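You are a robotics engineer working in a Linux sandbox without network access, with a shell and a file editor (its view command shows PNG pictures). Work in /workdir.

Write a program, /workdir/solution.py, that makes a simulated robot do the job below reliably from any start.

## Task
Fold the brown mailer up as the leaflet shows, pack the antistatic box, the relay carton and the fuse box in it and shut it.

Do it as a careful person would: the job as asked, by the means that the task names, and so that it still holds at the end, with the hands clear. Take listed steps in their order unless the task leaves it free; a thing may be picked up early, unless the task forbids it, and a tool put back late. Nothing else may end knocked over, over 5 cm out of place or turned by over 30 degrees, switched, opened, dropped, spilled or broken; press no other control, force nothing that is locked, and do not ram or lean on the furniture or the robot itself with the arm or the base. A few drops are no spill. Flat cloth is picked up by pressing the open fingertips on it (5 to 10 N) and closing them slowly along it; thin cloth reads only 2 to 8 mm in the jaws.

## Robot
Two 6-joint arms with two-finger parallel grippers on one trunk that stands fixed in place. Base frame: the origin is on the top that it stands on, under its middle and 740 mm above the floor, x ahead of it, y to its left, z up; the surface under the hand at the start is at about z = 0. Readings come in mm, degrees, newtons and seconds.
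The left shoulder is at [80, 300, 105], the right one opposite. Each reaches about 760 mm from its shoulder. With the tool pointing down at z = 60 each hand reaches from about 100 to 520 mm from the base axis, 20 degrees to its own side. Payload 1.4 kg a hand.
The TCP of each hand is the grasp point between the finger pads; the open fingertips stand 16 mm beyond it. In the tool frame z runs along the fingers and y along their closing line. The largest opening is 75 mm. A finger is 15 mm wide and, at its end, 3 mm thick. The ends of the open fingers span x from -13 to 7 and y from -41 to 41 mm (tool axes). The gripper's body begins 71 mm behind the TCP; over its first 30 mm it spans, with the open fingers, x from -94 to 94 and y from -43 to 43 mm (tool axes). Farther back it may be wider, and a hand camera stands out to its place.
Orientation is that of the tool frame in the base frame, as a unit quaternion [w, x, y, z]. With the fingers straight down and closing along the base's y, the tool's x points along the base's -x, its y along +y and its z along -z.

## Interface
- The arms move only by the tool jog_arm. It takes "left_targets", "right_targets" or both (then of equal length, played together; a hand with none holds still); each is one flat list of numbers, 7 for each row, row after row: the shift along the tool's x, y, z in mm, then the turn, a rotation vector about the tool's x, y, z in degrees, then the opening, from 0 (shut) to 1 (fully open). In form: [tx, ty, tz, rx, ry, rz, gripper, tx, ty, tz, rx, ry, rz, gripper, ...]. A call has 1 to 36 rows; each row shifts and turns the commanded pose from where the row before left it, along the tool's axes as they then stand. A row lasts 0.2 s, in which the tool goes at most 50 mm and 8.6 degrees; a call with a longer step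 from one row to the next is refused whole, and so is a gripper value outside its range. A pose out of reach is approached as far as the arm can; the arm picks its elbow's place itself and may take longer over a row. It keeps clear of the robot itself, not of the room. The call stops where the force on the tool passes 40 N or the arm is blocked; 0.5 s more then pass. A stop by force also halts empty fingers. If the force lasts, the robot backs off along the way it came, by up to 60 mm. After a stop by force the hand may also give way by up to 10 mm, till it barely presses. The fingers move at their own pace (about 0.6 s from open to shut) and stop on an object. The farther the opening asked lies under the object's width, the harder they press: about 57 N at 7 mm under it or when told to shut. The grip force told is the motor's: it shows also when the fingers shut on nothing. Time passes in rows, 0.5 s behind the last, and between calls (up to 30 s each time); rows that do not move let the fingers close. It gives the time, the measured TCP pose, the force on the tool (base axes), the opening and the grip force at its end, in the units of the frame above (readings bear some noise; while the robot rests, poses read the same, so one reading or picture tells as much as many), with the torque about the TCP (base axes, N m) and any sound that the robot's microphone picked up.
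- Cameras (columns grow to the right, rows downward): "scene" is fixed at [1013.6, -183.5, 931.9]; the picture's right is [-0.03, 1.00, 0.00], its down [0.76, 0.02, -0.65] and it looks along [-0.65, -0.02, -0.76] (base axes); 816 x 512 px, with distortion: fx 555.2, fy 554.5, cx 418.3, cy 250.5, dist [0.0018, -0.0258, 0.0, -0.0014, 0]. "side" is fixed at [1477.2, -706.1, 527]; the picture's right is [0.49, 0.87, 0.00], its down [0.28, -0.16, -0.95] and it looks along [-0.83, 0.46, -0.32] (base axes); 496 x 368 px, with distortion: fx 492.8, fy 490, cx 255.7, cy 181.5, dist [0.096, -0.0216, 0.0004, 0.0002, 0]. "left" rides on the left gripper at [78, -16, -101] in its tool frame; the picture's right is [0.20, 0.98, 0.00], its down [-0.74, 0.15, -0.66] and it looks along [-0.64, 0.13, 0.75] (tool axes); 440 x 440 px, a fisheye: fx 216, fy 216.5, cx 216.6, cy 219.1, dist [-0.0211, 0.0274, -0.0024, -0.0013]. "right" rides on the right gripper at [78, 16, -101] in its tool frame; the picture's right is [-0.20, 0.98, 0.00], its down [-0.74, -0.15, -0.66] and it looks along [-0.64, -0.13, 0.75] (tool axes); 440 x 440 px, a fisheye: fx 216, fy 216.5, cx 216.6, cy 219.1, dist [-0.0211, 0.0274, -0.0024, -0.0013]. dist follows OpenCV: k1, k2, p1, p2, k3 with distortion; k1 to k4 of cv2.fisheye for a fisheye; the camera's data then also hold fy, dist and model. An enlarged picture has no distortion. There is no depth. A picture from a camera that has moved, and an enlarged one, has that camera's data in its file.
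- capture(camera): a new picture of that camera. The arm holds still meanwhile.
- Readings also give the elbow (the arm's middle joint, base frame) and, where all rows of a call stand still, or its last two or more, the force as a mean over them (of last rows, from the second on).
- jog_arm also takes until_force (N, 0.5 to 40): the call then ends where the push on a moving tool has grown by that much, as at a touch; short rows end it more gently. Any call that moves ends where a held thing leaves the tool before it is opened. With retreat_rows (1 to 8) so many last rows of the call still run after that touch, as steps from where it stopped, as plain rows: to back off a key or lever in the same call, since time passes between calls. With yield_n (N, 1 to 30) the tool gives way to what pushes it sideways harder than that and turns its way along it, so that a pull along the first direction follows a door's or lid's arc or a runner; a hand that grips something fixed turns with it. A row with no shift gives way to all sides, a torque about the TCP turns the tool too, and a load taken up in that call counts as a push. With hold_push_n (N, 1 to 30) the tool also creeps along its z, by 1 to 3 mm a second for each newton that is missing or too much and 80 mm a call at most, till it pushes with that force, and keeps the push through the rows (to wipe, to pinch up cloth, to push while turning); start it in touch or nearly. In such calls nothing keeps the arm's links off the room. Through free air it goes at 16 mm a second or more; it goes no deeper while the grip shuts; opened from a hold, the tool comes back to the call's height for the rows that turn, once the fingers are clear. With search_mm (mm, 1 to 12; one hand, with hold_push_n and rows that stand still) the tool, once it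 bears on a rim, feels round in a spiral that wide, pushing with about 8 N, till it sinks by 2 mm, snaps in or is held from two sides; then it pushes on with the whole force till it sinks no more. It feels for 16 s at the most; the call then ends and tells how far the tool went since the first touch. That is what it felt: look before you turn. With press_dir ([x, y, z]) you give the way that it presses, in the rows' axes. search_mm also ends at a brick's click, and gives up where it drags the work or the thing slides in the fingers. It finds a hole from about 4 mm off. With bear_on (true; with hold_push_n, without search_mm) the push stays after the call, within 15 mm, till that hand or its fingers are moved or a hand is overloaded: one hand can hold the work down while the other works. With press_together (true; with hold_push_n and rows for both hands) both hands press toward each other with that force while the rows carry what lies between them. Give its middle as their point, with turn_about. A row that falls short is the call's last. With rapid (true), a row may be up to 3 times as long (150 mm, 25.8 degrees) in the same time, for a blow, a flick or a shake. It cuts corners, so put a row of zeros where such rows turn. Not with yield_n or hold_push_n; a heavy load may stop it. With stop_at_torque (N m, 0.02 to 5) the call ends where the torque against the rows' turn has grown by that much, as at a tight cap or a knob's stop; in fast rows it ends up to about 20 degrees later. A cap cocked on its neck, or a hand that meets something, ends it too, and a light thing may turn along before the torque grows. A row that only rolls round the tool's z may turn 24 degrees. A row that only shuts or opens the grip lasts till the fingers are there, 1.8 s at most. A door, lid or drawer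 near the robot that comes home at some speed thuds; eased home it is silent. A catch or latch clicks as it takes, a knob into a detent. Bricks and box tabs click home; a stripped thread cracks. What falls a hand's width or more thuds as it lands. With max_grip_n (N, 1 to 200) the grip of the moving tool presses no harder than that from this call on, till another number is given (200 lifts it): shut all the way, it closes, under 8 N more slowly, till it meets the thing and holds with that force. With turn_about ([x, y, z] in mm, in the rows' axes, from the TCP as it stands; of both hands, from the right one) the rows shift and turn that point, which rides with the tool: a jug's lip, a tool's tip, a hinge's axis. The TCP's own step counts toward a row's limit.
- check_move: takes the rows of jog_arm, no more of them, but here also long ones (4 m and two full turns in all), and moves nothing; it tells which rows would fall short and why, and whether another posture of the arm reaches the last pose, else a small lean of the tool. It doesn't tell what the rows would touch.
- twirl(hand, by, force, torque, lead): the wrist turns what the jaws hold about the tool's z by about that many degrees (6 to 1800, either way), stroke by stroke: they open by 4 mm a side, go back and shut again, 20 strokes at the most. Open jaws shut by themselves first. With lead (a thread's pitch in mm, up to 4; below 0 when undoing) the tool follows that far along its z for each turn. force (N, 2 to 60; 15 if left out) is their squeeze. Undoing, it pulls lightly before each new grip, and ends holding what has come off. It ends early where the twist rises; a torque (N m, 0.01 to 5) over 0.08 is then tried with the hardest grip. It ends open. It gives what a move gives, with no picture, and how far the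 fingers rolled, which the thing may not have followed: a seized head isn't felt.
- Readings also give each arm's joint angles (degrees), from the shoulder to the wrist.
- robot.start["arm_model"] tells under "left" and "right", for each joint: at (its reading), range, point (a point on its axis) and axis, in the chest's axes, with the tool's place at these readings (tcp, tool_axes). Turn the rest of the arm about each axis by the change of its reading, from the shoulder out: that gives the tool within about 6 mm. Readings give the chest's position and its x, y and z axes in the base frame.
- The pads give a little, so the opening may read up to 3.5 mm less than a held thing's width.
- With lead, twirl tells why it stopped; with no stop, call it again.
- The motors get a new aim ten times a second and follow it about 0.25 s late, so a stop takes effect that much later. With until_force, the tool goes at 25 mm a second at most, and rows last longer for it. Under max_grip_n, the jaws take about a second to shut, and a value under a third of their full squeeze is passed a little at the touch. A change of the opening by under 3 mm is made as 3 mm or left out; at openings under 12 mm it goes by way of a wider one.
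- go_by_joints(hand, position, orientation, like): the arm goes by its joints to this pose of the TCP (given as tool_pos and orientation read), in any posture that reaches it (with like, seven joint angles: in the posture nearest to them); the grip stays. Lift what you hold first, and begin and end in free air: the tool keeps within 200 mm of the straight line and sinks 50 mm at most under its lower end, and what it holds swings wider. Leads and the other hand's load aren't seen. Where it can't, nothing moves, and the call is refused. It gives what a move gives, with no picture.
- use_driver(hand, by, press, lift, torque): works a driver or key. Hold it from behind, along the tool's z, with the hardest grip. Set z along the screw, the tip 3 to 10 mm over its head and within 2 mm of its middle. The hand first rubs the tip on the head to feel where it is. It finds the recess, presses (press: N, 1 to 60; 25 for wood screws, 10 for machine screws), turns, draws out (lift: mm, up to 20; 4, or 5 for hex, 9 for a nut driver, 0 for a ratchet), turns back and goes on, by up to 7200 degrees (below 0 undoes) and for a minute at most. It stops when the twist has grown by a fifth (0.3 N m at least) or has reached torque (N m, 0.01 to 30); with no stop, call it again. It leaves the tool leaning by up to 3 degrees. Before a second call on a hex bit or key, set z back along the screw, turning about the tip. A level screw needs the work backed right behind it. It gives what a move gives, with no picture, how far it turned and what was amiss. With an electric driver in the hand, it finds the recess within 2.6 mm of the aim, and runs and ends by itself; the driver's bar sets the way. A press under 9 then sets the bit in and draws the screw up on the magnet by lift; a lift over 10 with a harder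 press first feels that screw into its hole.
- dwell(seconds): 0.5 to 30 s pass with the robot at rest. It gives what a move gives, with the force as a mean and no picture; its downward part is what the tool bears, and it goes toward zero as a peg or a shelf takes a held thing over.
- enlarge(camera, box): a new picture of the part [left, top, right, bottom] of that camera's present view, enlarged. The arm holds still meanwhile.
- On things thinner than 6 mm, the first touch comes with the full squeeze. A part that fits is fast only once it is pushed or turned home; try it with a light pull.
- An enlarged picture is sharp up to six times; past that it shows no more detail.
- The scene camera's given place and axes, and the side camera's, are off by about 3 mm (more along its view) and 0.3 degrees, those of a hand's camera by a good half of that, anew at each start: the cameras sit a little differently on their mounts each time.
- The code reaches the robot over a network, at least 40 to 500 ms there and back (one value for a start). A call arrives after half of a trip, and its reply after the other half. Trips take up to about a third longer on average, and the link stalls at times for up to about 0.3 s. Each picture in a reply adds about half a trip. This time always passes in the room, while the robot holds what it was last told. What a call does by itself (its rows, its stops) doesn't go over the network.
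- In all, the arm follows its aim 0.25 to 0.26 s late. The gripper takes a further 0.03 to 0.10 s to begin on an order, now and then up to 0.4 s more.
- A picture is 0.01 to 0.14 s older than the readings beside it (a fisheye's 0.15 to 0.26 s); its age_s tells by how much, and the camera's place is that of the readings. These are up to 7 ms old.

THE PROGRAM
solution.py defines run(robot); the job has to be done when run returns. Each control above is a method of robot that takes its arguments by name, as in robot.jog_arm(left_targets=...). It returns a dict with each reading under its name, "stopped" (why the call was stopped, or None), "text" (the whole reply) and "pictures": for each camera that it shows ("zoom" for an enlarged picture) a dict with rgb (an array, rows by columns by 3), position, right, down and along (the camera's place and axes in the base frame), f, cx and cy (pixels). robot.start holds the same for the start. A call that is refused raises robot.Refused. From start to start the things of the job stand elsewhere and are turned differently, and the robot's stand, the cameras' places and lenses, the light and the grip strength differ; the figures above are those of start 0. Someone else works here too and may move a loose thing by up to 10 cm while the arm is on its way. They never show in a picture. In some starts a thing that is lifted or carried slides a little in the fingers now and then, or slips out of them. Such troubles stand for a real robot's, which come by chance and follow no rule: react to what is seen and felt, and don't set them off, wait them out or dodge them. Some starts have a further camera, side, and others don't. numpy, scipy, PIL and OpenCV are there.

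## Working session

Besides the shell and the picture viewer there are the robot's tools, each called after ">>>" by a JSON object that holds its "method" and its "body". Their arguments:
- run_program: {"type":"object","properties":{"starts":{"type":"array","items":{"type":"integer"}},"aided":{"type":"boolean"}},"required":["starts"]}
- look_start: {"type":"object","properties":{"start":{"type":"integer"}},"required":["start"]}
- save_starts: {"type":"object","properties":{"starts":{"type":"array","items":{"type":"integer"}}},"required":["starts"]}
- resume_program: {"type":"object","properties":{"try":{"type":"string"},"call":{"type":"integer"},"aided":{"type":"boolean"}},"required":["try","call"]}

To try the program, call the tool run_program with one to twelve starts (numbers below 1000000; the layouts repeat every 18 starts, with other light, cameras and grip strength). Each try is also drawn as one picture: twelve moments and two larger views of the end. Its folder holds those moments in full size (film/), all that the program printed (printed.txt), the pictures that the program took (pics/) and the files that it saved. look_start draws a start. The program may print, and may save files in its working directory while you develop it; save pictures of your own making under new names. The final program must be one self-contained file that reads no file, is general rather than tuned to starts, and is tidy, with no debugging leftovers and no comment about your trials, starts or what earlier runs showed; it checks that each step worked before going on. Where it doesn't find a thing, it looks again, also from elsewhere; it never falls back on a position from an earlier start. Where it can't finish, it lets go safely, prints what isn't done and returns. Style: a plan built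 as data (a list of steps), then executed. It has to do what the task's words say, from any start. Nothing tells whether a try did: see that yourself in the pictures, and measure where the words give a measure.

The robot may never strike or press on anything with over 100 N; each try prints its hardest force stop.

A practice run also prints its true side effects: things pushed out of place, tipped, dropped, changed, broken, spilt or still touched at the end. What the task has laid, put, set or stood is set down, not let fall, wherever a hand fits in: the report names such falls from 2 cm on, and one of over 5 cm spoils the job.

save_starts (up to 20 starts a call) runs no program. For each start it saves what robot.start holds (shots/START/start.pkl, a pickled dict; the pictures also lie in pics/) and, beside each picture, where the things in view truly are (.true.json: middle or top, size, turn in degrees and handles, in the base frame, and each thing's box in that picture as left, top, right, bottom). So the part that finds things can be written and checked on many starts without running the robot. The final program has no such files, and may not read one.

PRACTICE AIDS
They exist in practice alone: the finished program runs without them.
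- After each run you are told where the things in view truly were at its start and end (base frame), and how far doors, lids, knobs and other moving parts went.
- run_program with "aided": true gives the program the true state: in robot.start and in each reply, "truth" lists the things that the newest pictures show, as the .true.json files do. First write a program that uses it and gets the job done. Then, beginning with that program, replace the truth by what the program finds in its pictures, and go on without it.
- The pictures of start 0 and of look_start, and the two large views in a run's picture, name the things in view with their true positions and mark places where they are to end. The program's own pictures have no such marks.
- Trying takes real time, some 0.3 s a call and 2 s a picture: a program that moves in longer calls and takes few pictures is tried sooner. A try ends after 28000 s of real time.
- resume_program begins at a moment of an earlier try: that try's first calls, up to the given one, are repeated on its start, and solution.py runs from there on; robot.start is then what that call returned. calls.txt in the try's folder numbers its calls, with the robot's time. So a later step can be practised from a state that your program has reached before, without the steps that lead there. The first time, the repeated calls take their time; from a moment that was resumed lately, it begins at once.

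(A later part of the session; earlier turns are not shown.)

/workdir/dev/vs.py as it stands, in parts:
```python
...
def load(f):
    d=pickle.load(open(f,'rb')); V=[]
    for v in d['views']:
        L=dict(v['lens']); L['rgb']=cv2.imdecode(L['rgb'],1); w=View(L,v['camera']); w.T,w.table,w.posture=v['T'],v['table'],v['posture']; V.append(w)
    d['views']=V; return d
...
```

```bash
cd /workdir; for s in 1 5 12 13; do echo == $s; sed -n '/^#6/,$p' runs/062_start$s/out.txt | grep -v '^   \.\|^  spot\|^ calib' | cut -c1-125 | sed 's/the arm stopped: //'; done
```

```text
== 1
#6 pry up the front wall c159 t=282
 look11 t=312 M=(299,33,87) moved(1.2,-3.9,0.0) F=10
#7 raise the front wall c173 t=312
 look12 t=354 M=(299,33,87) moved(0.0,0.0,0.0) F=13 FE+=1 FE-=0
 look13 t=400 M=(299,33,87) moved(0.0,0.0,0.0) F=90 FE+=-35 FE-=-35
#8 push the mailer out c222 t=400
 look14 t=421 M=(359,35,89) moved(-0.0,-2.4,-1.2)
#9 fold a back ear in c234 t=421
 look15 t=454 M=(361,37,90) moved(2.0,-2.0,1.0) BE-=77
#10 fold a front ear in c254 t=454
 look16 t=487 M=(361,37,90) moved(0.0,0.0,0.0) FE-=71
#11 pry up a side panel c274 t=487
 look17 t=513 M=(361,31,89) moved(-6.0,-0.0,-1.0) I-=8
#12 roll a side wall over and lock it c288 t=513
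  NOTE c317 heard: click, click
 look18 t=581 M=(362,31,90) moved(0.0,-1.0,1.0) O-=90 t-=80 I-=99 FE-=90 BE-=90
#13 fold a back ear in c333 t=581
 look19 t=612 M=(362,30,90) moved(-1.0,-0.0,0.0) BE+=78
#14 fold a front ear in c351 t=612
 look20 t=645 M=(362,30,90) moved(0.0,0.0,0.0) FE+=70
#15 pry up a side panel c371 t=645
 look21 t=669 M=(362,34,90) moved(4.0,0.0,0.0) I+=14
#16 roll a side wall over and lock it c384 t=669
 look22 t=740 M=(362,34,90) moved(0.0,0.0,0.0) O+=3 t+=14 I+=13 FE+=14 BE+=75
 look23 t=810 M=(362,35,90) moved(1.0,-0.0,0.0) O+=3 t+=14 I+=12 FE+=12 BE+=75
 look24 t=880 M=(363,35,90) moved(0.0,-1.0,0.0) O+=3 t+=14 I+=12 FE+=13 BE+=75
 look25 t=950 M=(363,35,90) moved(0.0,0.0,0.0) O+=3 t+=16 I+=14 FE+=13 BE+=75
FAILED roll a side wall over and lock it
== 5
#6 pry up the front wall c184 t=304
 look12 t=332 M=(299,-33,92) moved(-0.1,-4.0,0.0) F=12
#7 raise the front wall c198 t=332
 look13 t=378 M=(298,-33,92) moved(0.0,1.0,0.0) F=87 FE+=-22 FE-=-22
#8 push the mailer out c226 t=378
 look14 t=398 M=(359,-36,90) moved(-1.5,-2.6,-0.3)
#9 fold a back ear in c238 t=398
 look15 t=429 M=(366,-42,86) moved(-6.0,-7.0,-4.0) BE+=80
#10 fold a front ear in c258 t=429
 look16 t=460 M=(366,-42,86) moved(0.0,0.0,-0.0) FE+=71
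#11 pry up a side panel c278 t=460
#12 roll a side wall over and lock it c278 t=460
roll a side wall over and lock it: the inner wall doesn't go down
 look17 t=517 M=(356,-59,85) moved(-17.7,8.8,-1.0) O+=49 t+=40 I+=9 FE+=80 BE+=80
  NOTE c322 stopped in row 7 (right hand): the force on the tool passed its limit at 41 N (the readings are from after the st
roll a side wall over and lock it: stopped in row 7 (right hand): the force on the tool passed its limit at 
 look18 t=539 M=(359,-59,85) moved(0.3,-3.0,-0.0) O+=48 t+=40 I+=9 FE+=80 BE+=80
  NOTE c353 stopped in row 1 (right hand): the force on the tool passed its limit at 40 N (the readings are from after the st
roll a side wall over and lock it: stopped in row 1 (right hand): the force on the tool passed its limit at 
 look19 t=578 M=(359,-62,85) moved(-3.0,-0.3,-0.0) O+=52 t+=43 I+=59 FE+=82 BE+=82
 look20 t=633 M=(360,-65,85) moved(-2.9,-1.3,-0.0) O+=51 t+=42 I+=70 FE+=82 BE+=82
FAILED roll a side wall over and lock it
== 12
#6 pry up the front wall c176 t=328
 look12 t=358 M=(296,32,89) moved(-0.0,-3.0,-1.0) F=12
#7 raise the front wall c189 t=358
 look13 t=406 M=(295,33,90) moved(1.0,1.0,1.0) F=85 FE+=-13 FE-=-13
#8 push the mailer out c214 t=406
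 look14 t=426 M=(353,35,89) moved(-0.2,3.0,-1.2)
#9 fold a back ear in c224 t=426
 look15 t=461 M=(379,87,116) moved(52.4,-25.1,27.0) BE-=-59 tilt 1
 look16 t=480 M=(361,38,94) moved(1.1,-2.3,3.0)
 look17 t=514 M=(384,90,122) moved(50.3,-26.6,28.0) BE-=-61 tilt 1
 look18 t=534 M=(366,37,96) moved(-0.1,-7.2,4.8)
 look19 t=568 M=(390,86,122) moved(46.2,-29.0,26.0) BE-=-62 tilt 1
FAILED fold a back ear in
== 13
#6 pry up the front wall c156 t=284
 look10 t=314 M=(299,-33,93) moved(-0.3,-6.0,1.0) F=0
 look11 t=342 M=(304,-33,93) moved(-0.3,-5.0,-0.0) F=10
#7 raise the front wall c183 t=342
 look12 t=389 M=(303,-34,93) moved(-0.9,1.1,-0.0) F=92 FE+=-41 FE-=-41
#8 push the mailer out c209 t=389
 look13 t=408 M=(357,-35,90) moved(0.3,-0.7,-0.1)
#9 fold a back ear in c219 t=408
 look14 t=443 M=(358,-36,90) moved(-1.0,-1.0,-0.0) BE+=74
#10 fold a front ear in c240 t=443
 look15 t=473 M=(358,-36,90) moved(0.0,0.0,-0.0) FE+=68
#11 pry up a side panel c257 t=473
#12 roll a side wall over and lock it c257 t=473
  NOTE c281 heard: click, click
 look16 t=536 M=(359,-38,90) moved(-2.0,-1.0,-0.0) O+=90 t+=80 I+=99 FE+=90 BE+=90
#13 fold a back ear in c295 t=536
 look17 t=571 M=(360,-36,90) moved(2.0,-1.0,-0.0) BE-=77
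#14 fold a front ear in c316 t=571
 look18 t=605 M=(361,-36,90) moved(-0.0,-1.0,-0.0) FE-=73
#15 pry up a side panel c336 t=605
 look19 t=631 M=(361,-36,91) moved(0.0,0.0,1.0) I-=14
#16 roll a side wall over and lock it c350 t=631
  NOTE c375 heard: click, click
 look20 t=694 M=(361,-36,91) moved(0.0,0.0,-0.0) O-=90 t-=80 I-=99 FE-=90 BE-=90
#17 pack the antistatic box c390 t=694
 look22 t=730 M=(362,-36,91) moved(-0.0,-1.0,-0.0)
#18 pack the relay carton c412 t=730
 look24 t=775 M=(361,-35,91) moved(1.0,1.0,-0.0)
#19 pack the fuse box c438 t=775
 look26 t=817 M=(361,-35,91) moved(0.0,0.0,-0.0)
#20 crease a lid wing c466 t=817
 look27 t=855 M=(387,-24,102) moved(10.1,-26.4,11.0) W-=2
 look28 t=875 M=(355,-40,92) moved(-5.0,4.2,1.6)
 look29 t=912 M=(383,-25,104) moved(13.5,-28.7,12.0) W-=2
 look30 t=931 M=(358,-40,92) moved(-5.0,1.0,1.5)
 look31 t=968 M=(387,-24,104) moved(14.5,-29.8,12.0) W-=2
FAILED crease a lid wing
```

```bash
cd /workdir; sed -n '/^#15/,/look22/p' runs/062_start1/out.txt | cut -c1-150; echo; sed -n '/^#12/,/look17/p' runs/062_start5/out.txt | cut -c1-150; echo;  sed -n '/^#9/,/look15/p' runs/062_start12/out.txt | cut -c1-150; echo;  sed -n '/^#20/,/look27/p' runs/062_start13/out.txt | cut -c1-190; grep -h '^ calib' runs/062_start{1,5,12,13}/out.txt | sed 's/sightings.*rms/rms/' | cut -c1-150
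```

```text
#15 pry up a side panel c371 t=645
   . pry down c374 l(225,-34,-1) e(1,1,-2) o74.5 g0 F261.9,-34.0,-2.3/187.5,-34.0,-0.1  (0.0,0.0,0.0)
   . pry shut c375 l(225,-34,-1) e(2,1,-2) o64.2 g10 F257.1,-34.1,-2.3/192.9,-34.0,-0.1  (5.0,0.0,0.0)
   . pry 10 c376 l(222,-34,6) e(-2,-0,-2) o64.2 g8 F253.8,-34.3,11.4/190.4,-33.9,1.3 I+=10 (5.0,0.0,0.0)
   . pry 40 c377 l(212,-34,23) e(-5,0,-1) o64.2 g8 F236.7,-33.8,43.4/186.7,-33.6,3.2 FE+=76 I+=39 (5.0,0.0,0.0)
 look21 t=669 M=(362,34,90) moved(4.0,0.0,0.0) I+=14
#16 roll a side wall over and lock it c384 t=669
   . in c392 l(232,-9,18) e(15,-3,-2) o0.0 g40 t+=4 I+=23 (0.0,0.0,0.0)
   . raised c393 l(84,-5,109) e(-3,1,3) o0.0 g41 O+=5 t+=4 B=88 I+=23 (0.0,0.0,0.0)
   . again c399 l(98,-6,74) e(-3,0,4) o31.9 g0 F105.4,-6.0,60.1/90.6,-6.0,88.4 O+=5 t+=13 B=88 (0.0,0.0,0.0)
   . over 86 c400 l(97,-4,71) e(-5,2,1) o31.9 g0 F104.6,-3.8,57.0/89.6,-3.3,85.1 O+=5 t+=13 B=88 (0.0,0.0,0.0)
   . over 80 c401 l(95,-2,61) e(-3,4,-6) o31.9 g0 F106.6,-2.2,49.7/84.4,-2.2,72.6 O+=5 t+=13 B=88 (0.0,0.0,0.0)
   . over 71 c402 l(96,-1,54) e(-1,5,-7) o31.9 g0 F109.7,-0.8,45.1/83.0,-0.7,62.5 O+=4 t+=13 B=88 (0.0,0.0,0.0)
   . over 60 c403 l(97,-1,50) e(-1,5,-2) o31.5 g0 F111.6,-1.0,43.1/83.4,-1.2,57.0 O+=3 t+=13 B=88 (0.0,0.0,0.0)
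   . over 45 c404 l(96,-1,45) e(2,5,4) o31.9 g0 F112.0,-0.5,41.4/81.0,-1.0,48.7 t+=13 (0.0,0.0,0.0)
   . in c405 l(87,-2,18) e(-14,4,-1) o31.9 g0 F102.5,-1.9,19.5/70.7,-2.0,17.2 FE+=56 t+=13 (0.0,0.0,0.0)
   . shut c407 l(102,-7,28) e(-3,-1,2) o0.0 g40 FE+=54 t+=13 (0.0,0.0,0.0)
   . down c411 l(106,-18,8) e(1,-12,-4) o0.0 g40 F=84 FE+=14 O+=4 t+=14 (0.0,0.0,0.0)
   . top c417 l(112,-9,27) e(6,-3,-44) o0.0 g40 FE+=13 t+=14 (0.0,0.0,0.0)
   . top c418 l(114,-10,17) e(8,-4,-54) o0.0 g41 FE+=14 t+=14 (0.0,0.0,0.0)
 look22 t=740 M=(362,34,90) moved(0.0,0.0,0.0) O+=3 t+=14 I+=13 FE+=14 BE+=75

#12 roll a side wall over and lock it c278 t=460
   . in c283 l(224,-6,19) e(6,-0,-2) o0.0 g37 O+=5 t+=12 I+=11 (0.0,0.0,-0.0)
   . raised c284 l(89,-7,104) e(2,-1,-2) o0.0 g37 BE+=98 FE+=95 O+=91 t+=14 I+=11 (-2.0,-0.1,-0.0)
   . again c290 l(106,-6,70) e(5,0,-1) o31.9 g0 F113.7,-5.2,56.1/98.7,-5.9,84.2 BE+=108 FE+=101 O+=92 t+=12 I+=7 (-2.0,-0.1,-0.0)
   . over 86 c291 l(107,-6,70) e(-1,0,-1) o31.9 g0 F114.8,-5.7,55.4/99.8,-5.8,83.6 BE+=108 FE+=101 O+=93 t+=11 I+=7 (-2.0,-0.1,-0.0)
   . over 80 c292 l(105,-6,69) e(-0,0,2) o32.1 g1 F115.5,-5.8,57.4/93.8,-6.1,81.1 BE+=120 FE+=106 O+=94 t+=24 I+=10 (-2.0,-0.1,-0.0)
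   . over 71 c293 l(101,-6,62) e(-3,-0,1) o32.3 g2 F113.7,-6.3,53.0/87.3,-6.3,71.6 BE+=117 FE+=105 O+=93 t+=62 I+=10 (-2.0,-0.1,-0.0)
   . over 60 c294 l(101,-6,62) e(-3,-0,10) o32.3 g2 F115.6,-6.4,54.6/87.3,-6.3,70.2 BE+=117 FE+=105 O+=93 t+=62 I+=13 (-2.0,-0.1,-0.0)
   . over 45 c295 l(102,-6,65) e(1,-0,24) o31.9 g0 F117.2,-6.1,60.7/86.5,-6.2,69.4 BE+=117 FE+=104 O+=93 t+=60 I+=25 (-2.0,-0.1,-0.0)
   . over 71 c297 l(104,-7,60) e(-3,-1,-1) o32.3 g2 F116.7,-6.7,50.8/90.3,-6.5,69.4 BE+=93 FE+=98 O+=91 t+=66 I+=19 (-2.0,-0.1,-0.0)
   . over 60 c298 l(104,-7,60) e(-4,-1,8) o32.3 g2 F118.6,-6.6,52.7/90.2,-6.5,68.2 BE+=94 FE+=99 O+=91 t+=68 I+=22 (-2.0,-0.1,-0.0)
   . over 45 c299 l(103,-6,63) e(-2,-0,22) o31.9 g0 F118.3,-6.3,58.7/87.7,-6.4,67.7 BE+=105 FE+=101 O+=92 t+=68 I+=23 (-2.0,-0.1,-0.0)
   . over 71 c301 l(106,-6,60) e(-4,-0,-1) o32.3 g2 F118.8,-6.6,50.8/92.4,-6.3,69.5 BE+=90 FE+=93 O+=89 t+=69 I+=18 (-2.0,-0.1,-0.0)
   . over 60 c302 l(104,-6,58) e(-7,-0,6) o32.3 g2 F118.2,-6.4,50.6/90.0,-6.3,66.4 F=82 BE+=94 FE+=97 O+=91 t+=74 I+=22 (-2.0,-0.1,-0.0)
   . over 45 c303 l(104,-6,61) e(-4,-0,21) o31.9 g0 F118.9,-6.2,56.9/88.3,-6.3,66.0 F=82 BE+=100 FE+=99 O+=92 t+=74 I+=23 (-2.0,-0.1,-0.0)
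roll a side wall over and lock it: the inner wall doesn't go down
 look17 t=517 M=(356,-59,85) moved(-17.7,8.8,-1.0) O+=49 t+=40 I+=9 FE+=80 BE+=80

#9 fold a back ear in c224 t=426
   . back ear 5 c231 r(155,86,28) e(4,13,-2) o0.0 g39 B=88 (12.2,-13.8,8.0)
   . back ear 50 c232 r(151,50,25) e(11,10,-11) o0.0 g38 BE-=-43 L=-21 (27.5,-26.5,18.0)
   . back ear 110 c233 r(109,45,25) e(14,19,-14) o0.0 g39 BE-=-93 BE+=-28 L=-23 (46.7,-39.2,30.0)
   . back ear 145 c234 r(94,52,26) e(23,12,-12) o0.0 g39 BE-=-100 BE+=-25 L=-24 (53.6,-34.1,31.0)
 look15 t=461 M=(379,87,116) moved(52.4,-25.1,27.0) BE-=-59 tilt 1

#20 crease a lid wing c466 t=817
   . wing 15 c473 r(142,105,114) e(2,-8,4) o66.0 g0 F142.9,75.1,128.3/140.3,134.6,99.8 L=-18 (-0.2,-6.0,3.0)
   . wing 45 c474 r(131,88,123) e(-0,-6,4) o66.0 g0 F131.1,57.9,137.2/130.6,117.5,108.8 L=-17 (6.4,-16.2,7.0)
   . wing 75 c475 r(109,82,129) e(-2,-1,5) o66.0 g0 F109.4,51.4,142.1/109.5,111.7,115.2 L=-16 (10.2,-22.4,9.0)
   . wing 105 c476 r(85,84,127) e(-3,4,3) o66.0 g0 F85.1,54.0,139.6/85.5,114.9,114.2 L=-16 (11.2,-24.4,10.0)
   . wing 135 c477 r(65,97,120) e(-2,7,-0) o66.0 g0 F64.5,66.7,132.2/66.1,128.0,108.0 L=-17 (11.1,-25.4,11.0)
   . pinch c479 r(68,89,121) e(0,-1,1) o8.5 g0 L=-17 (11.1,-25.4,11.0)
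 look27 t=855 M=(387,-24,102) moved(10.1,-26.4,11.0) W-=2
 calib 11 rms 0.46 L [-0.4 -0.2  0.2 -5.4  0.7  1.7] R [ 0.6 -0.1 -0.2 -4.7  2.   2.9] M-true (-4.3,-16.8,-0.6)
 calib 28 rms 0.47 L [ 0.9 -0.4  0.4 -6.   1.1  2.8] R [-0.1 -0.  -0.3 -4.   1.6  2.1] M-true (0.8,-19.8,-0.3)
 calib 11 rms 0.46 L [-0.7  0.2  0.3 -0.1 -1.  -3.4] R [-0.3  0.1 -0.2  0.1 -1.4  1.1] M-true (0.9,-1.9,0.3)
 calib 28 rms 0.52 L [-0.6  0.4  0.1  0.3 -1.4 -3.7] R [-0.4  0.   0.2 -0.  -1.5  0.9] M-true (0.9,2.4,-0.2)
 calib 11 rms 0.56 L [ 0.  -0.6  0.8 -1.2 -0.6 -1.6] R [-0.5  0.7 -0.2  1.9  1.2 -2.4] M-true (-0.7,1.8,0.1)
 calib 28 rms 0.67 L [ 0.5 -0.7  1.  -1.8 -0.6 -1.7] R [-0.8  0.9 -0.3  2.2  0.6 -2.6] M-true (-2.6,1.6,-0.2)
 calib 11 rms 0.65 L [ 0.2 -0.3  0.4 -3.7 -0.8  3. ] R [ 0.2  0.4 -0.6 -0.   2.  -0.4] M-true (-4.0,-3.5,-0.6)
 calib 28 rms 0.59 L [ 0.6 -0.8  1.4 -4.5 -1.1  3.3] R [-0.1  0.2 -0.4  0.3  1.7 -0.8] M-true (-3.6,-1.7,-1.0)
```

```bash
cd /workdir; (sed -n '/^#12/,/^ look/p' runs/062_start1/out.txt;  sed -n '/^#12/,/^ look/p' runs/062_start13/out.txt; sed -n '/^#16/,/^ look/p' runs/062_start13/out.txt) | grep -v 'over 86\|over 80\|^#\|look' | sed 's/ o[0-9.]* g[0-9]*//; s/([-0-9.,]*)$//; s/ c[0-9]* / /' | cut -c5-125; python - <<'E'
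import pickle,sys
sys.path.insert(0,'dev')
for s,n in((1,17),(13,15),(5,16),(5,17)):
    d=pickle.load(open(f'runs/062_start{s}/look{n}.pkl','rb')); print(s,{k:d['A'][k] for k in('back','front','lid')})
E
```

```text
 in r(237,-8,13) e(19,-2,-8) t-=3 I-=17 
 raised r(88,-7,108) e(2,-1,2) FE-=90 O-=90 t-=8 I-=22 BE-=90 
 again r(105,-6,71) e(4,0,-0) F112.9,-5.7,56.6/98.0,-6.1,84.8 FE-=104 O-=92 t-=11 I-=21 BE-=106 
 over 71 r(101,-6,60) e(-1,-0,-1) F114.6,-6.5,50.4/88.3,-6.3,69.2 FE-=103 O-=92 t-=70 I-=26 BE-=104 
 over 60 r(102,-7,61) e(-1,-1,9) F116.6,-6.7,53.3/88.2,-6.5,68.7 FE-=103 O-=92 t-=71 I-=26 BE-=104 
 over 45 r(103,-6,64) e(3,-0,23) F118.1,-6.1,59.8/87.5,-6.2,68.7 FE-=103 O-=92 t-=71 I-=26 BE-=104 
 over 71 r(105,-7,60) e(-2,-1,-1) F118.4,-6.9,50.4/92.1,-6.5,69.1 FE-=92 O-=89 t-=74 I-=25 BE-=91 
 over 60 r(102,-7,57) e(-6,-1,5) F116.3,-7.5,49.2/88.0,-7.2,64.8 FE-=96 O-=91 t-=79 I-=32 BE-=95 
 over 45 r(96,-9,37) e(-9,-3,-4) F111.3,-8.9,32.1/80.3,-8.6,40.9 F=86 FE-=90 O-=90 t-=99 B=86 I-=44 BE-=90 
 in r(93,-9,18) e(-16,-3,-2) F109.3,-9.2,18.2/77.1,-9.2,16.8 F=86 FE-=90 O-=90 t-=99 B=86 I-=58 BE-=90 
 shut r(105,-10,20) e(-1,-4,-6) F=86 FE-=90 O-=90 t-=64 B=86 I-=116 BE-=90 
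TE heard: click, click
 down r(106,-11,16) e(0,-5,4) F=87 FE-=90 O-=90 t-=80 B=87 I-=100 BE-=90 
 in l(233,-5,14) e(15,1,-7) t+=8 I+=8 
 raised l(88,-8,109) e(2,-2,3) FE+=90 O+=90 t+=12 I+=9 BE+=90 
 again l(103,-5,72) e(2,1,2) F110.8,-5.3,58.2/95.9,-5.6,86.6 FE+=90 O+=90 t+=14 I+=8 BE+=90 
 over 71 l(97,-7,62) e(-4,-1,1) F109.8,-7.4,52.3/83.6,-7.0,71.0 FE+=92 O+=90 t+=68 I+=13 BE+=92 
 over 60 l(97,-7,58) e(-5,-1,5) F111.2,-7.0,49.9/82.8,-6.8,65.1 FE+=92 O+=90 t+=77 I+=26 BE+=93 
 over 45 l(89,-7,41) e(-9,-1,0) F104.9,-7.5,36.5/73.9,-7.3,45.1 FE+=90 O+=90 t+=98 I+=36 B=86 BE+=90 
 in l(89,-8,19) e(-13,-2,-1) F105.2,-7.8,20.0/73.0,-7.8,17.9 F=86 FE+=90 O+=90 t+=99 I+=58 B=86 BE+=90 
 shut l(100,-9,20) e(-5,-3,-6) FE+=90 O+=90 t+=64 I+=116 B=86 BE+=90 
TE heard: click, click
 down l(100,-9,16) e(-6,-3,4) F=86 FE+=90 O+=90 t+=81 I+=100 B=86 BE+=90 
 in r(219,-5,22) e(1,1,1) I-=23 t-=6 O-=6 
 raised r(88,-6,106) e(2,0,0) FE-=90 I-=27 BE-=90 t-=9 O-=90 
 again r(110,-5,72) e(9,1,1) F117.4,-5.0,57.8/102.3,-5.6,85.6 FE-=90 I-=25 BE-=90 t-=12 O-=90 B=87 
 over 71 r(105,-7,59) e(-2,-1,-2) F118.4,-6.8,49.8/92.1,-6.5,68.3 FE-=90 I-=30 BE-=90 t-=76 O-=90 B=87 
 over 60 r(104,-6,49) e(-5,0,-3) F118.4,-6.0,41.6/89.9,-5.8,56.5 FE-=90 I-=33 BE-=90 t-=99 O-=90 B=87 
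 over 45 r(97,-6,39) e(-8,-0,-2) F112.6,-6.0,34.7/81.7,-6.0,43.5 FE-=90 I-=41 BE-=90 t-=99 O-=90 B=87 
 in r(96,-6,18) e(-14,-0,-2) F111.9,-6.4,19.0/79.7,-6.6,17.4 FE-=90 I-=59 BE-=90 t-=98 O-=89 B=87 
 shut r(107,-7,20) e(1,-1,-6) FE-=90 I-=112 BE-=90 t-=68 O-=90 B=87 
TE heard: click, click
 down r(107,-8,14) e(1,-2,2) FE-=90 I-=100 BE-=90 t-=80 O-=90 B=87 
1 {'back': 82.2, 'front': 81.8, 'lid': -18.6}
13 {'back': 82.2, 'front': 82.9, 'lid': -21.4}
5 {'back': 81.7, 'front': 77.8, 'lid': -17.3}
5 {'back': 81.6, 'front': 81.8, 'lid': -17.3}
```

```bash
cd /workdir; ls; wc -l src/*.py; cat src/core.py
```

```text
dev
out
pics
runs
shots
solution.py
src
start0
  282 src/core.py
  274 src/fold.py
   79 src/hand.py
  429 src/job.py
   93 src/plan.py
   88 src/shape.py
  281 src/sight.py
 1526 total
from functools import partial
import numpy as np, cv2
from scipy.spatial.transform import Rotation
from scipy.optimize import least_squares
from scipy.ndimage import gaussian_filter1d

HANDS = ("left", "right")
UP = np.array([0.0, 0.0, 1.0])
TIP = np.array([1.5, 0.0, 16.0])             # end of the shut fingers, tool axes
JOINTS = [0, 1, 3, 4, 5, 6]                  # the readings that belong to real joints
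STIFFNESS = np.array([80, 80, 80, 10, 10, 10.0])       # N m / rad
STICTION = np.array([0.16, 0.17, 0.25, 0.24, 0.22, 0.18])   # degrees that a joint trails
MARGIN = np.array([[2, 56, 2, 2, 9, 2.0], [2, 2, 2, 2, 9, 2.0]])     # degrees kept from the joints' ends
TRUNK = [(0 * UP, 70 * UP, 55), (0 * UP, 700 * UP, 25)]


def sin(a): return np.sin(np.radians(a))
def cos(a): return np.cos(np.radians(a))
def unit(v): return np.asarray(v, float) / np.linalg.norm(v)
def wrap(a): return (a + 180) % 360 - 180
def rot(v): return cv2.Rodrigues(np.radians(np.asarray(v, float)))[0]
def rotvec(R): return np.degrees(Rotation.from_matrix(R).as_rotvec())
def apply(T, P): return np.asarray(P, float) @ T[:3, :3].T + T[:3, 3]
def inv(T): return pose(-T[:3, :3].T @ T[:3, 3], T[:3, :3].T)
def place(x, y, yaw): return pose((x, y, 0), rot([0, 0, yaw]))
def bearing(v): return np.degrees(np.arctan2(v[1], v[0]))
def heading(T): return bearing(T[:3, 0])


def pose(p=(0, 0, 0), R=None):
    T = np.eye(4)
    T[:3, 3] = p
    if R is not None:
        T[:3, :3] = R
    return T


def blend(A, B, s):
    turn = rotvec(A[:3, :3].T @ B[:3, :3])
    return pose(A[:3, 3] + s * (B[:3, 3] - A[:3, 3]), A[:3, :3] @ rot(s * turn))


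def axes(z, x):
    z = unit(z)
    x = unit(np.asarray(x, float) - np.dot(x, z) * z)
    return np.c_[x, np.cross(z, x), z]


def lean(toward, tilt, camera):
    """Tool axes: fingers down, camera at azimuth `camera`, then the wrist tilted to azimuth `toward`."""
    return rot(np.array([-sin(toward), cos(toward), 0]) * tilt) @ axes(-UP, (cos(camera), sin(camera), 0))


def at(p, R, tip=TIP):
    """The tool pose with axes R that puts the tool's point `tip` at p."""
    return pose(np.asarray(p, float) - R @ tip, R)


def to_segment(points, a, b):
    """Distances of points from the segment a-b."""
    share = np.clip((points - a) @ (b - a) / ((b - a) @ (b - a) + 1e-9), 0, 1)
    return np.linalg.norm(points - a - share[..., None] * (b - a), axis=-1)


class Failed(Exception):
    """A step did not work."""


class Way:
    """A point of a path: true tool pose, opening (mm), and a force to be put on the point `tip`."""

    def __init__(self, T=None, grip=None, force=None, tip=TIP, straight=True):
        self.T, self.grip, self.force, self.tip, self.straight = T, grip, force, tip, straight


class Arm:
    def __init__(self, name, model, reading):
        self.name = name
        self.zero = np.array(model["at"])[JOINTS]
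        self.limits = np.array(model["range"], float)[JOINTS]
        self.points = np.array(model["point"])[JOINTS] + [0, 0, 105]
        self.axes = np.array([unit(a) for a in np.array(model["axis"])[JOINTS]])
        u, _, v = np.linalg.svd(np.array(model["tool_axes"]).T)
        self.tool = pose(np.array(model["tcp"]) + [0, 0, 105], u @ v)
        self.offset = np.zeros(6)            # true joint angles less the readings
        self.trim = np.zeros(6)
        self.read(reading)
        self.grip, self.way = min(75.0, self.opening), Way()
        self.restart()

    def read(self, r):
        w, x, y, z = r[self.name + "_orientation"]
        self.measured = pose(r[self.name + "_tool_pos"], Rotation.from_quat([x, y, z, w]).as_matrix())
        self.q = np.array(r[self.name + "_joint angles"])[JOINTS]
        self.opening = r[self.name + "_opening"]
        self.squeeze = r[self.name + "_finger_force"]

    def restart(self):
        """The robot has dropped its aim and goes on from where it stands."""
        self.command = self.measured
        self.goal, self.bend, self.drag = self.q + self.offset, np.zeros(6), np.zeros(6)
        self.trim = np.zeros(6)

    def chain(self, q):
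        R, t, points, turn_axes = np.eye(3), np.zeros(3), [], []
        for p, a, angle in zip(self.points, self.axes, q - self.zero):
            points.append(R @ p + t)
            turn_axes.append(R @ a)
            Q = rot(a * angle)
            t, R = t + R @ (p - Q @ p), R @ Q
        return pose(t, R) @ self.tool, np.array(points), np.array(turn_axes)

    def fk(self, q):
        return self.chain(q)[0]

    def ik(self, T, q=None, tip=TIP):
        """True joint angles for pose T; at a joint's end the tip's place goes before the tool's turn."""
        low, high = self.limits[:, 0] + self.offset + MARGIN[0], self.limits[:, 1] + self.offset - MARGIN[1]
        q = np.clip(self.goal if q is None else q, low, high)
        for _ in range(60):
            F, P, A = self.chain(q)
            x = apply(F, tip)
            error = np.r_[apply(T, tip) - x, 40 * np.radians(rotvec(T[:3, :3] @ F[:3, :3].T))]
            J = np.vstack([np.cross(A, x - P).T, 40 * A.T])
            for _ in range(2):
                step = np.degrees(np.linalg.solve(J.T @ J + 4 * np.eye(6), J.T @ error))
                held = ((q <= low) & (step < 0)) | ((q >= high) & (step > 0))
                if not held.any():
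                    break
                J[:, held] = 0
            q = np.clip(q + step * min(1, 20 / (np.abs(step).max() + 1e-9)), low, high)
            if np.abs(step).max() < 0.005:
                break
        return q

    def links(self, q):
        """The arm as capsules (end, end, radius): foot, upper arm, then forearm, wrist and gripper."""
        T, P, A = self.chain(q)
        side = 18 if self.name == "right" else -18
        gripper = [((-44, 0, -95), (-44, 0, -150), 33), ((-78, -48, -78), (-78, 48, -78), 20), ((-10, -48, -78), (-10, 48, -78), 20),
                   ((86, side, -110), (-15, 0, -135), 18), ((86, side, -102), (86, side, -116), 22)]
        return [(P[0] * (1, 1, 0), P[0] * (1, 1, 0) + 110 * UP, 52), (P[1], P[2], 36), (P[2], P[3], 42),
                (P[4] - 55 * A[4], P[4] + 35 * A[4], 36)] + [(apply(T, a), apply(T, b), r) for a, b, r in gripper]

    def clearance(self, q):
        """How far (mm) wrist and gripper keep from the arm's own foot and upper arm and from the trunk."""
        links = self.links(q)
        points = np.array([(a, (a + b) / 2, b) for a, b, _ in links[3:]])
        radii = np.array([[r] for _, _, r in links[3:]])
        return min((to_segment(points, a, b) - radii - r).min() for a, b, r in links[:2] + TRUNK)

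    def miss(self, q, T):
        """How far joint angles q leave the tool from pose T, in millimetres and degrees together."""
        D = inv(T) @ self.fk(q)
        return np.linalg.norm(apply(D, TIP) - TIP) + np.linalg.norm(rotvec(D[:3, :3]))

    def posture(self, T, tip=TIP):
        """Joint angles for pose T, found without regard to where the arm is."""
        turn, sense = bearing(T[:3, 3] - self.points[0]), self.axes[0, 2]
        camera = T[:3, 0] - T[2, 0] * (T[:3, 2] - UP) / (T[2, 2] - 1 - 1e-6)
        return self.ik(T, np.array([sense * turn, 15, 70, 60, 90, sense * wrap(180 + turn - bearing(camera))]), tip)

    def solve(self, T, clear=22):
        """Joint angles that reach T clear of the robot itself; None if there are none."""
        q = self.posture(T)
        return q if self.miss(q, T) < 1.5 and self.clearance(q) > clear else None

    def true(self):
        return self.fk(self.q + self.offset) @ inv(self.fk(self.q)) @ self.measured

    def tip(self, tip=TIP):
        return apply(self.true(), tip)

    def yielding(self, q, force, tip):
        """How far the soft joints give when the point `tip` presses with `force`."""
        if force is None:
            return np.zeros(6)
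        T, P, A = self.chain(q)
        return np.degrees(np.cross(A, apply(T, tip) - P) @ np.asarray(force, float) / 1000 / STIFFNESS)

    def pull(self, gain, limit):
        """Trim the aim by a share of what the joints lag."""
        self.trim = np.clip(self.trim + gain * (self.goal - self.offset - self.q), -limit, limit)

    def leg(self, way):
        """The stretch from the present goal to `way`: a function of 0..1 that gives joint angles and their give."""
        knots, start, end = [self.goal], self.bend, self.bend
        if way.T is not None and way.straight:
            shift, A = pose(way.tip), self.fk(self.goal)
            count = int(max(np.linalg.norm(way.T[:3, 3] - A[:3, 3]) / 25, np.linalg.norm(rotvec(A[:3, :3].T @ way.T[:3, :3])) / 12)) + 1
            for i in range(1, count + 1):
                knots.append(self.ik(blend(A @ shift, way.T @ shift, i / count) @ inv(shift), knots[-1], way.tip))
        elif way.T is not None:
            last = min((self.ik(way.T, tip=way.tip), self.posture(way.T, way.tip)), key=lambda q: self.miss(q, way.T))
            heights = [apply(self.fk(q), TIP)[2] for q in (self.goal, last)]
            for s in np.linspace(0, 1, 7)[1:]:
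                q = self.goal + s * (last - self.goal)
                sag = np.interp(s, (0, 1), heights) - apply(self.fk(q), TIP)[2]
                knots.append(self.ik(pose(sag * UP) @ self.fk(q), q) if sag > 1 else q)
        if way.T is not None or way.force is not None:
            end = self.yielding(knots[-1], way.force, way.tip)
        self.grip = self.grip if way.grip is None else way.grip
        self.way = self.way if way.T is None else way
        places = np.linspace(0, 1, len(knots))
        return lambda s: (np.array([np.interp(s, places, joint) for joint in np.transpose(knots)]), start + s * (end - start))

    def row(self, q, bend):
        """The jog row that takes the aim on to the true joint angles q, allowing for give and friction."""
        self.drag = np.clip(self.drag + 0.5 * (q - self.goal), -STICTION, STICTION)
        self.goal, self.bend = q, bend
        aim = q + bend + self.drag + self.trim - self.offset
        aim = self.fk(np.clip(aim, self.limits[:, 0] + 0.5, self.limits[:, 1] - 0.5))
        step, self.command = inv(self.command) @ aim, aim
        return [*step[:3, 3], *rotvec(step[:3, :3]), self.grip / 75]


class Rig:
    """Moves the two arms through true poses."""

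    def __init__(self, robot):
        self.robot, self.heard = robot, ""
        self.arm = {h: Arm(h, robot.start["arm_model"][h], robot.start) for h in HANDS}

    def move(self, speed=200, turn=36, still=0, squeeze=None, **paths):
        """Lead each named hand along its list of Ways, both in step, then wait `still` rows."""
        stopped = self.play(self.rows(paths, speed, turn, still), squeeze)
        if stopped and "left the tool" in stopped:
            rest = {h: [Way(a.way.T, None, a.way.force, a.way.tip)] for h, a in self.arm.items()}
            stopped = self.play(self.rows(rest, min(speed, 80), turn, still), squeeze)
        if stopped:
            raise Failed("the arm stopped: " + stopped)

    def rows(self, paths, speed, turn, still):
        rows, marks = {h: [] for h in paths}, np.linspace(0, 1, 25)
        for i in range(max(map(len, paths.values()))):
            legs = {h: self.arm[h].leg(path[i] if i < len(path) else Way()) for h, path in paths.items()}
            time = np.full(24, 1e-3)
            for h, leg in legs.items():
                angles = [sum(leg(s)) for s in marks]
                poses = [self.arm[h].fk(q) for q in angles]
                steps = [inv(A) @ B for A, B in zip(poses, poses[1:])]
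                time = np.max([time, [np.linalg.norm(D[:3, 3]) / speed for D in steps],
                               [np.linalg.norm(rotvec(D[:3, :3])) / turn for D in steps],
                               np.abs(np.diff(angles, axis=0)).max(1) / 70], axis=0)
            time = np.r_[0, np.cumsum(time)]
            for s in np.interp(np.linspace(0, time[-1], int(np.ceil(time[-1] / 0.19)) + 1)[1:], time, marks):
                for h, leg in legs.items():
                    rows[h].append(self.arm[h].row(*leg(s)))
        return {h: rows[h] + [[0.0] * 6 + [self.arm[h].grip / 75]] * still for h in rows}

    def play(self, rows, squeeze):
        """Send the rows; returns why the robot stopped, or None."""
        rows = {h: list(r) for h, r in rows.items()}
        while any(rows.values()):
            parts = {h: r[:36] for h, r in rows.items()}
            options = {h + "_targets": [float(x) for row in part for x in row] for h, part in parts.items()}
            if squeeze is not None:
                options["max_grip_n"] = squeeze
            try:
                reply = self.robot.jog_arm(**options)
            except self.robot.Refused as refusal:
                reply = dict(self.robot.dwell(seconds=0.5), stopped=str(refusal))
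            for arm in self.arm.values():
                arm.read(reply)
            self.heard += reply["text"].partition("heard:")[2].partition("\n")[0]
            short = [h for h in HANDS if h + " hand out of reach" in reply["text"]]
            if reply["stopped"] or short:
                for h in HANDS if reply["stopped"] else short:
                    self.arm[h].restart()
                return reply["stopped"] or "out of reach"
            rows = {h: r[36:] for h, r in rows.items()}
        return None

    def settle(self, *hands, within=1.2):
        """In free air: trim the aim until the hands stand where they should."""
        for _ in range(3):
            off = [h for h in hands if np.linalg.norm(self.arm[h].tip() - apply(self.arm[h].fk(self.arm[h].goal), TIP)) > within]
            if not off:
                return
            for h in off:
                self.arm[h].pull(0.8, 1)
            self.move(still=1, **{h: [Way()] for h in off})
```

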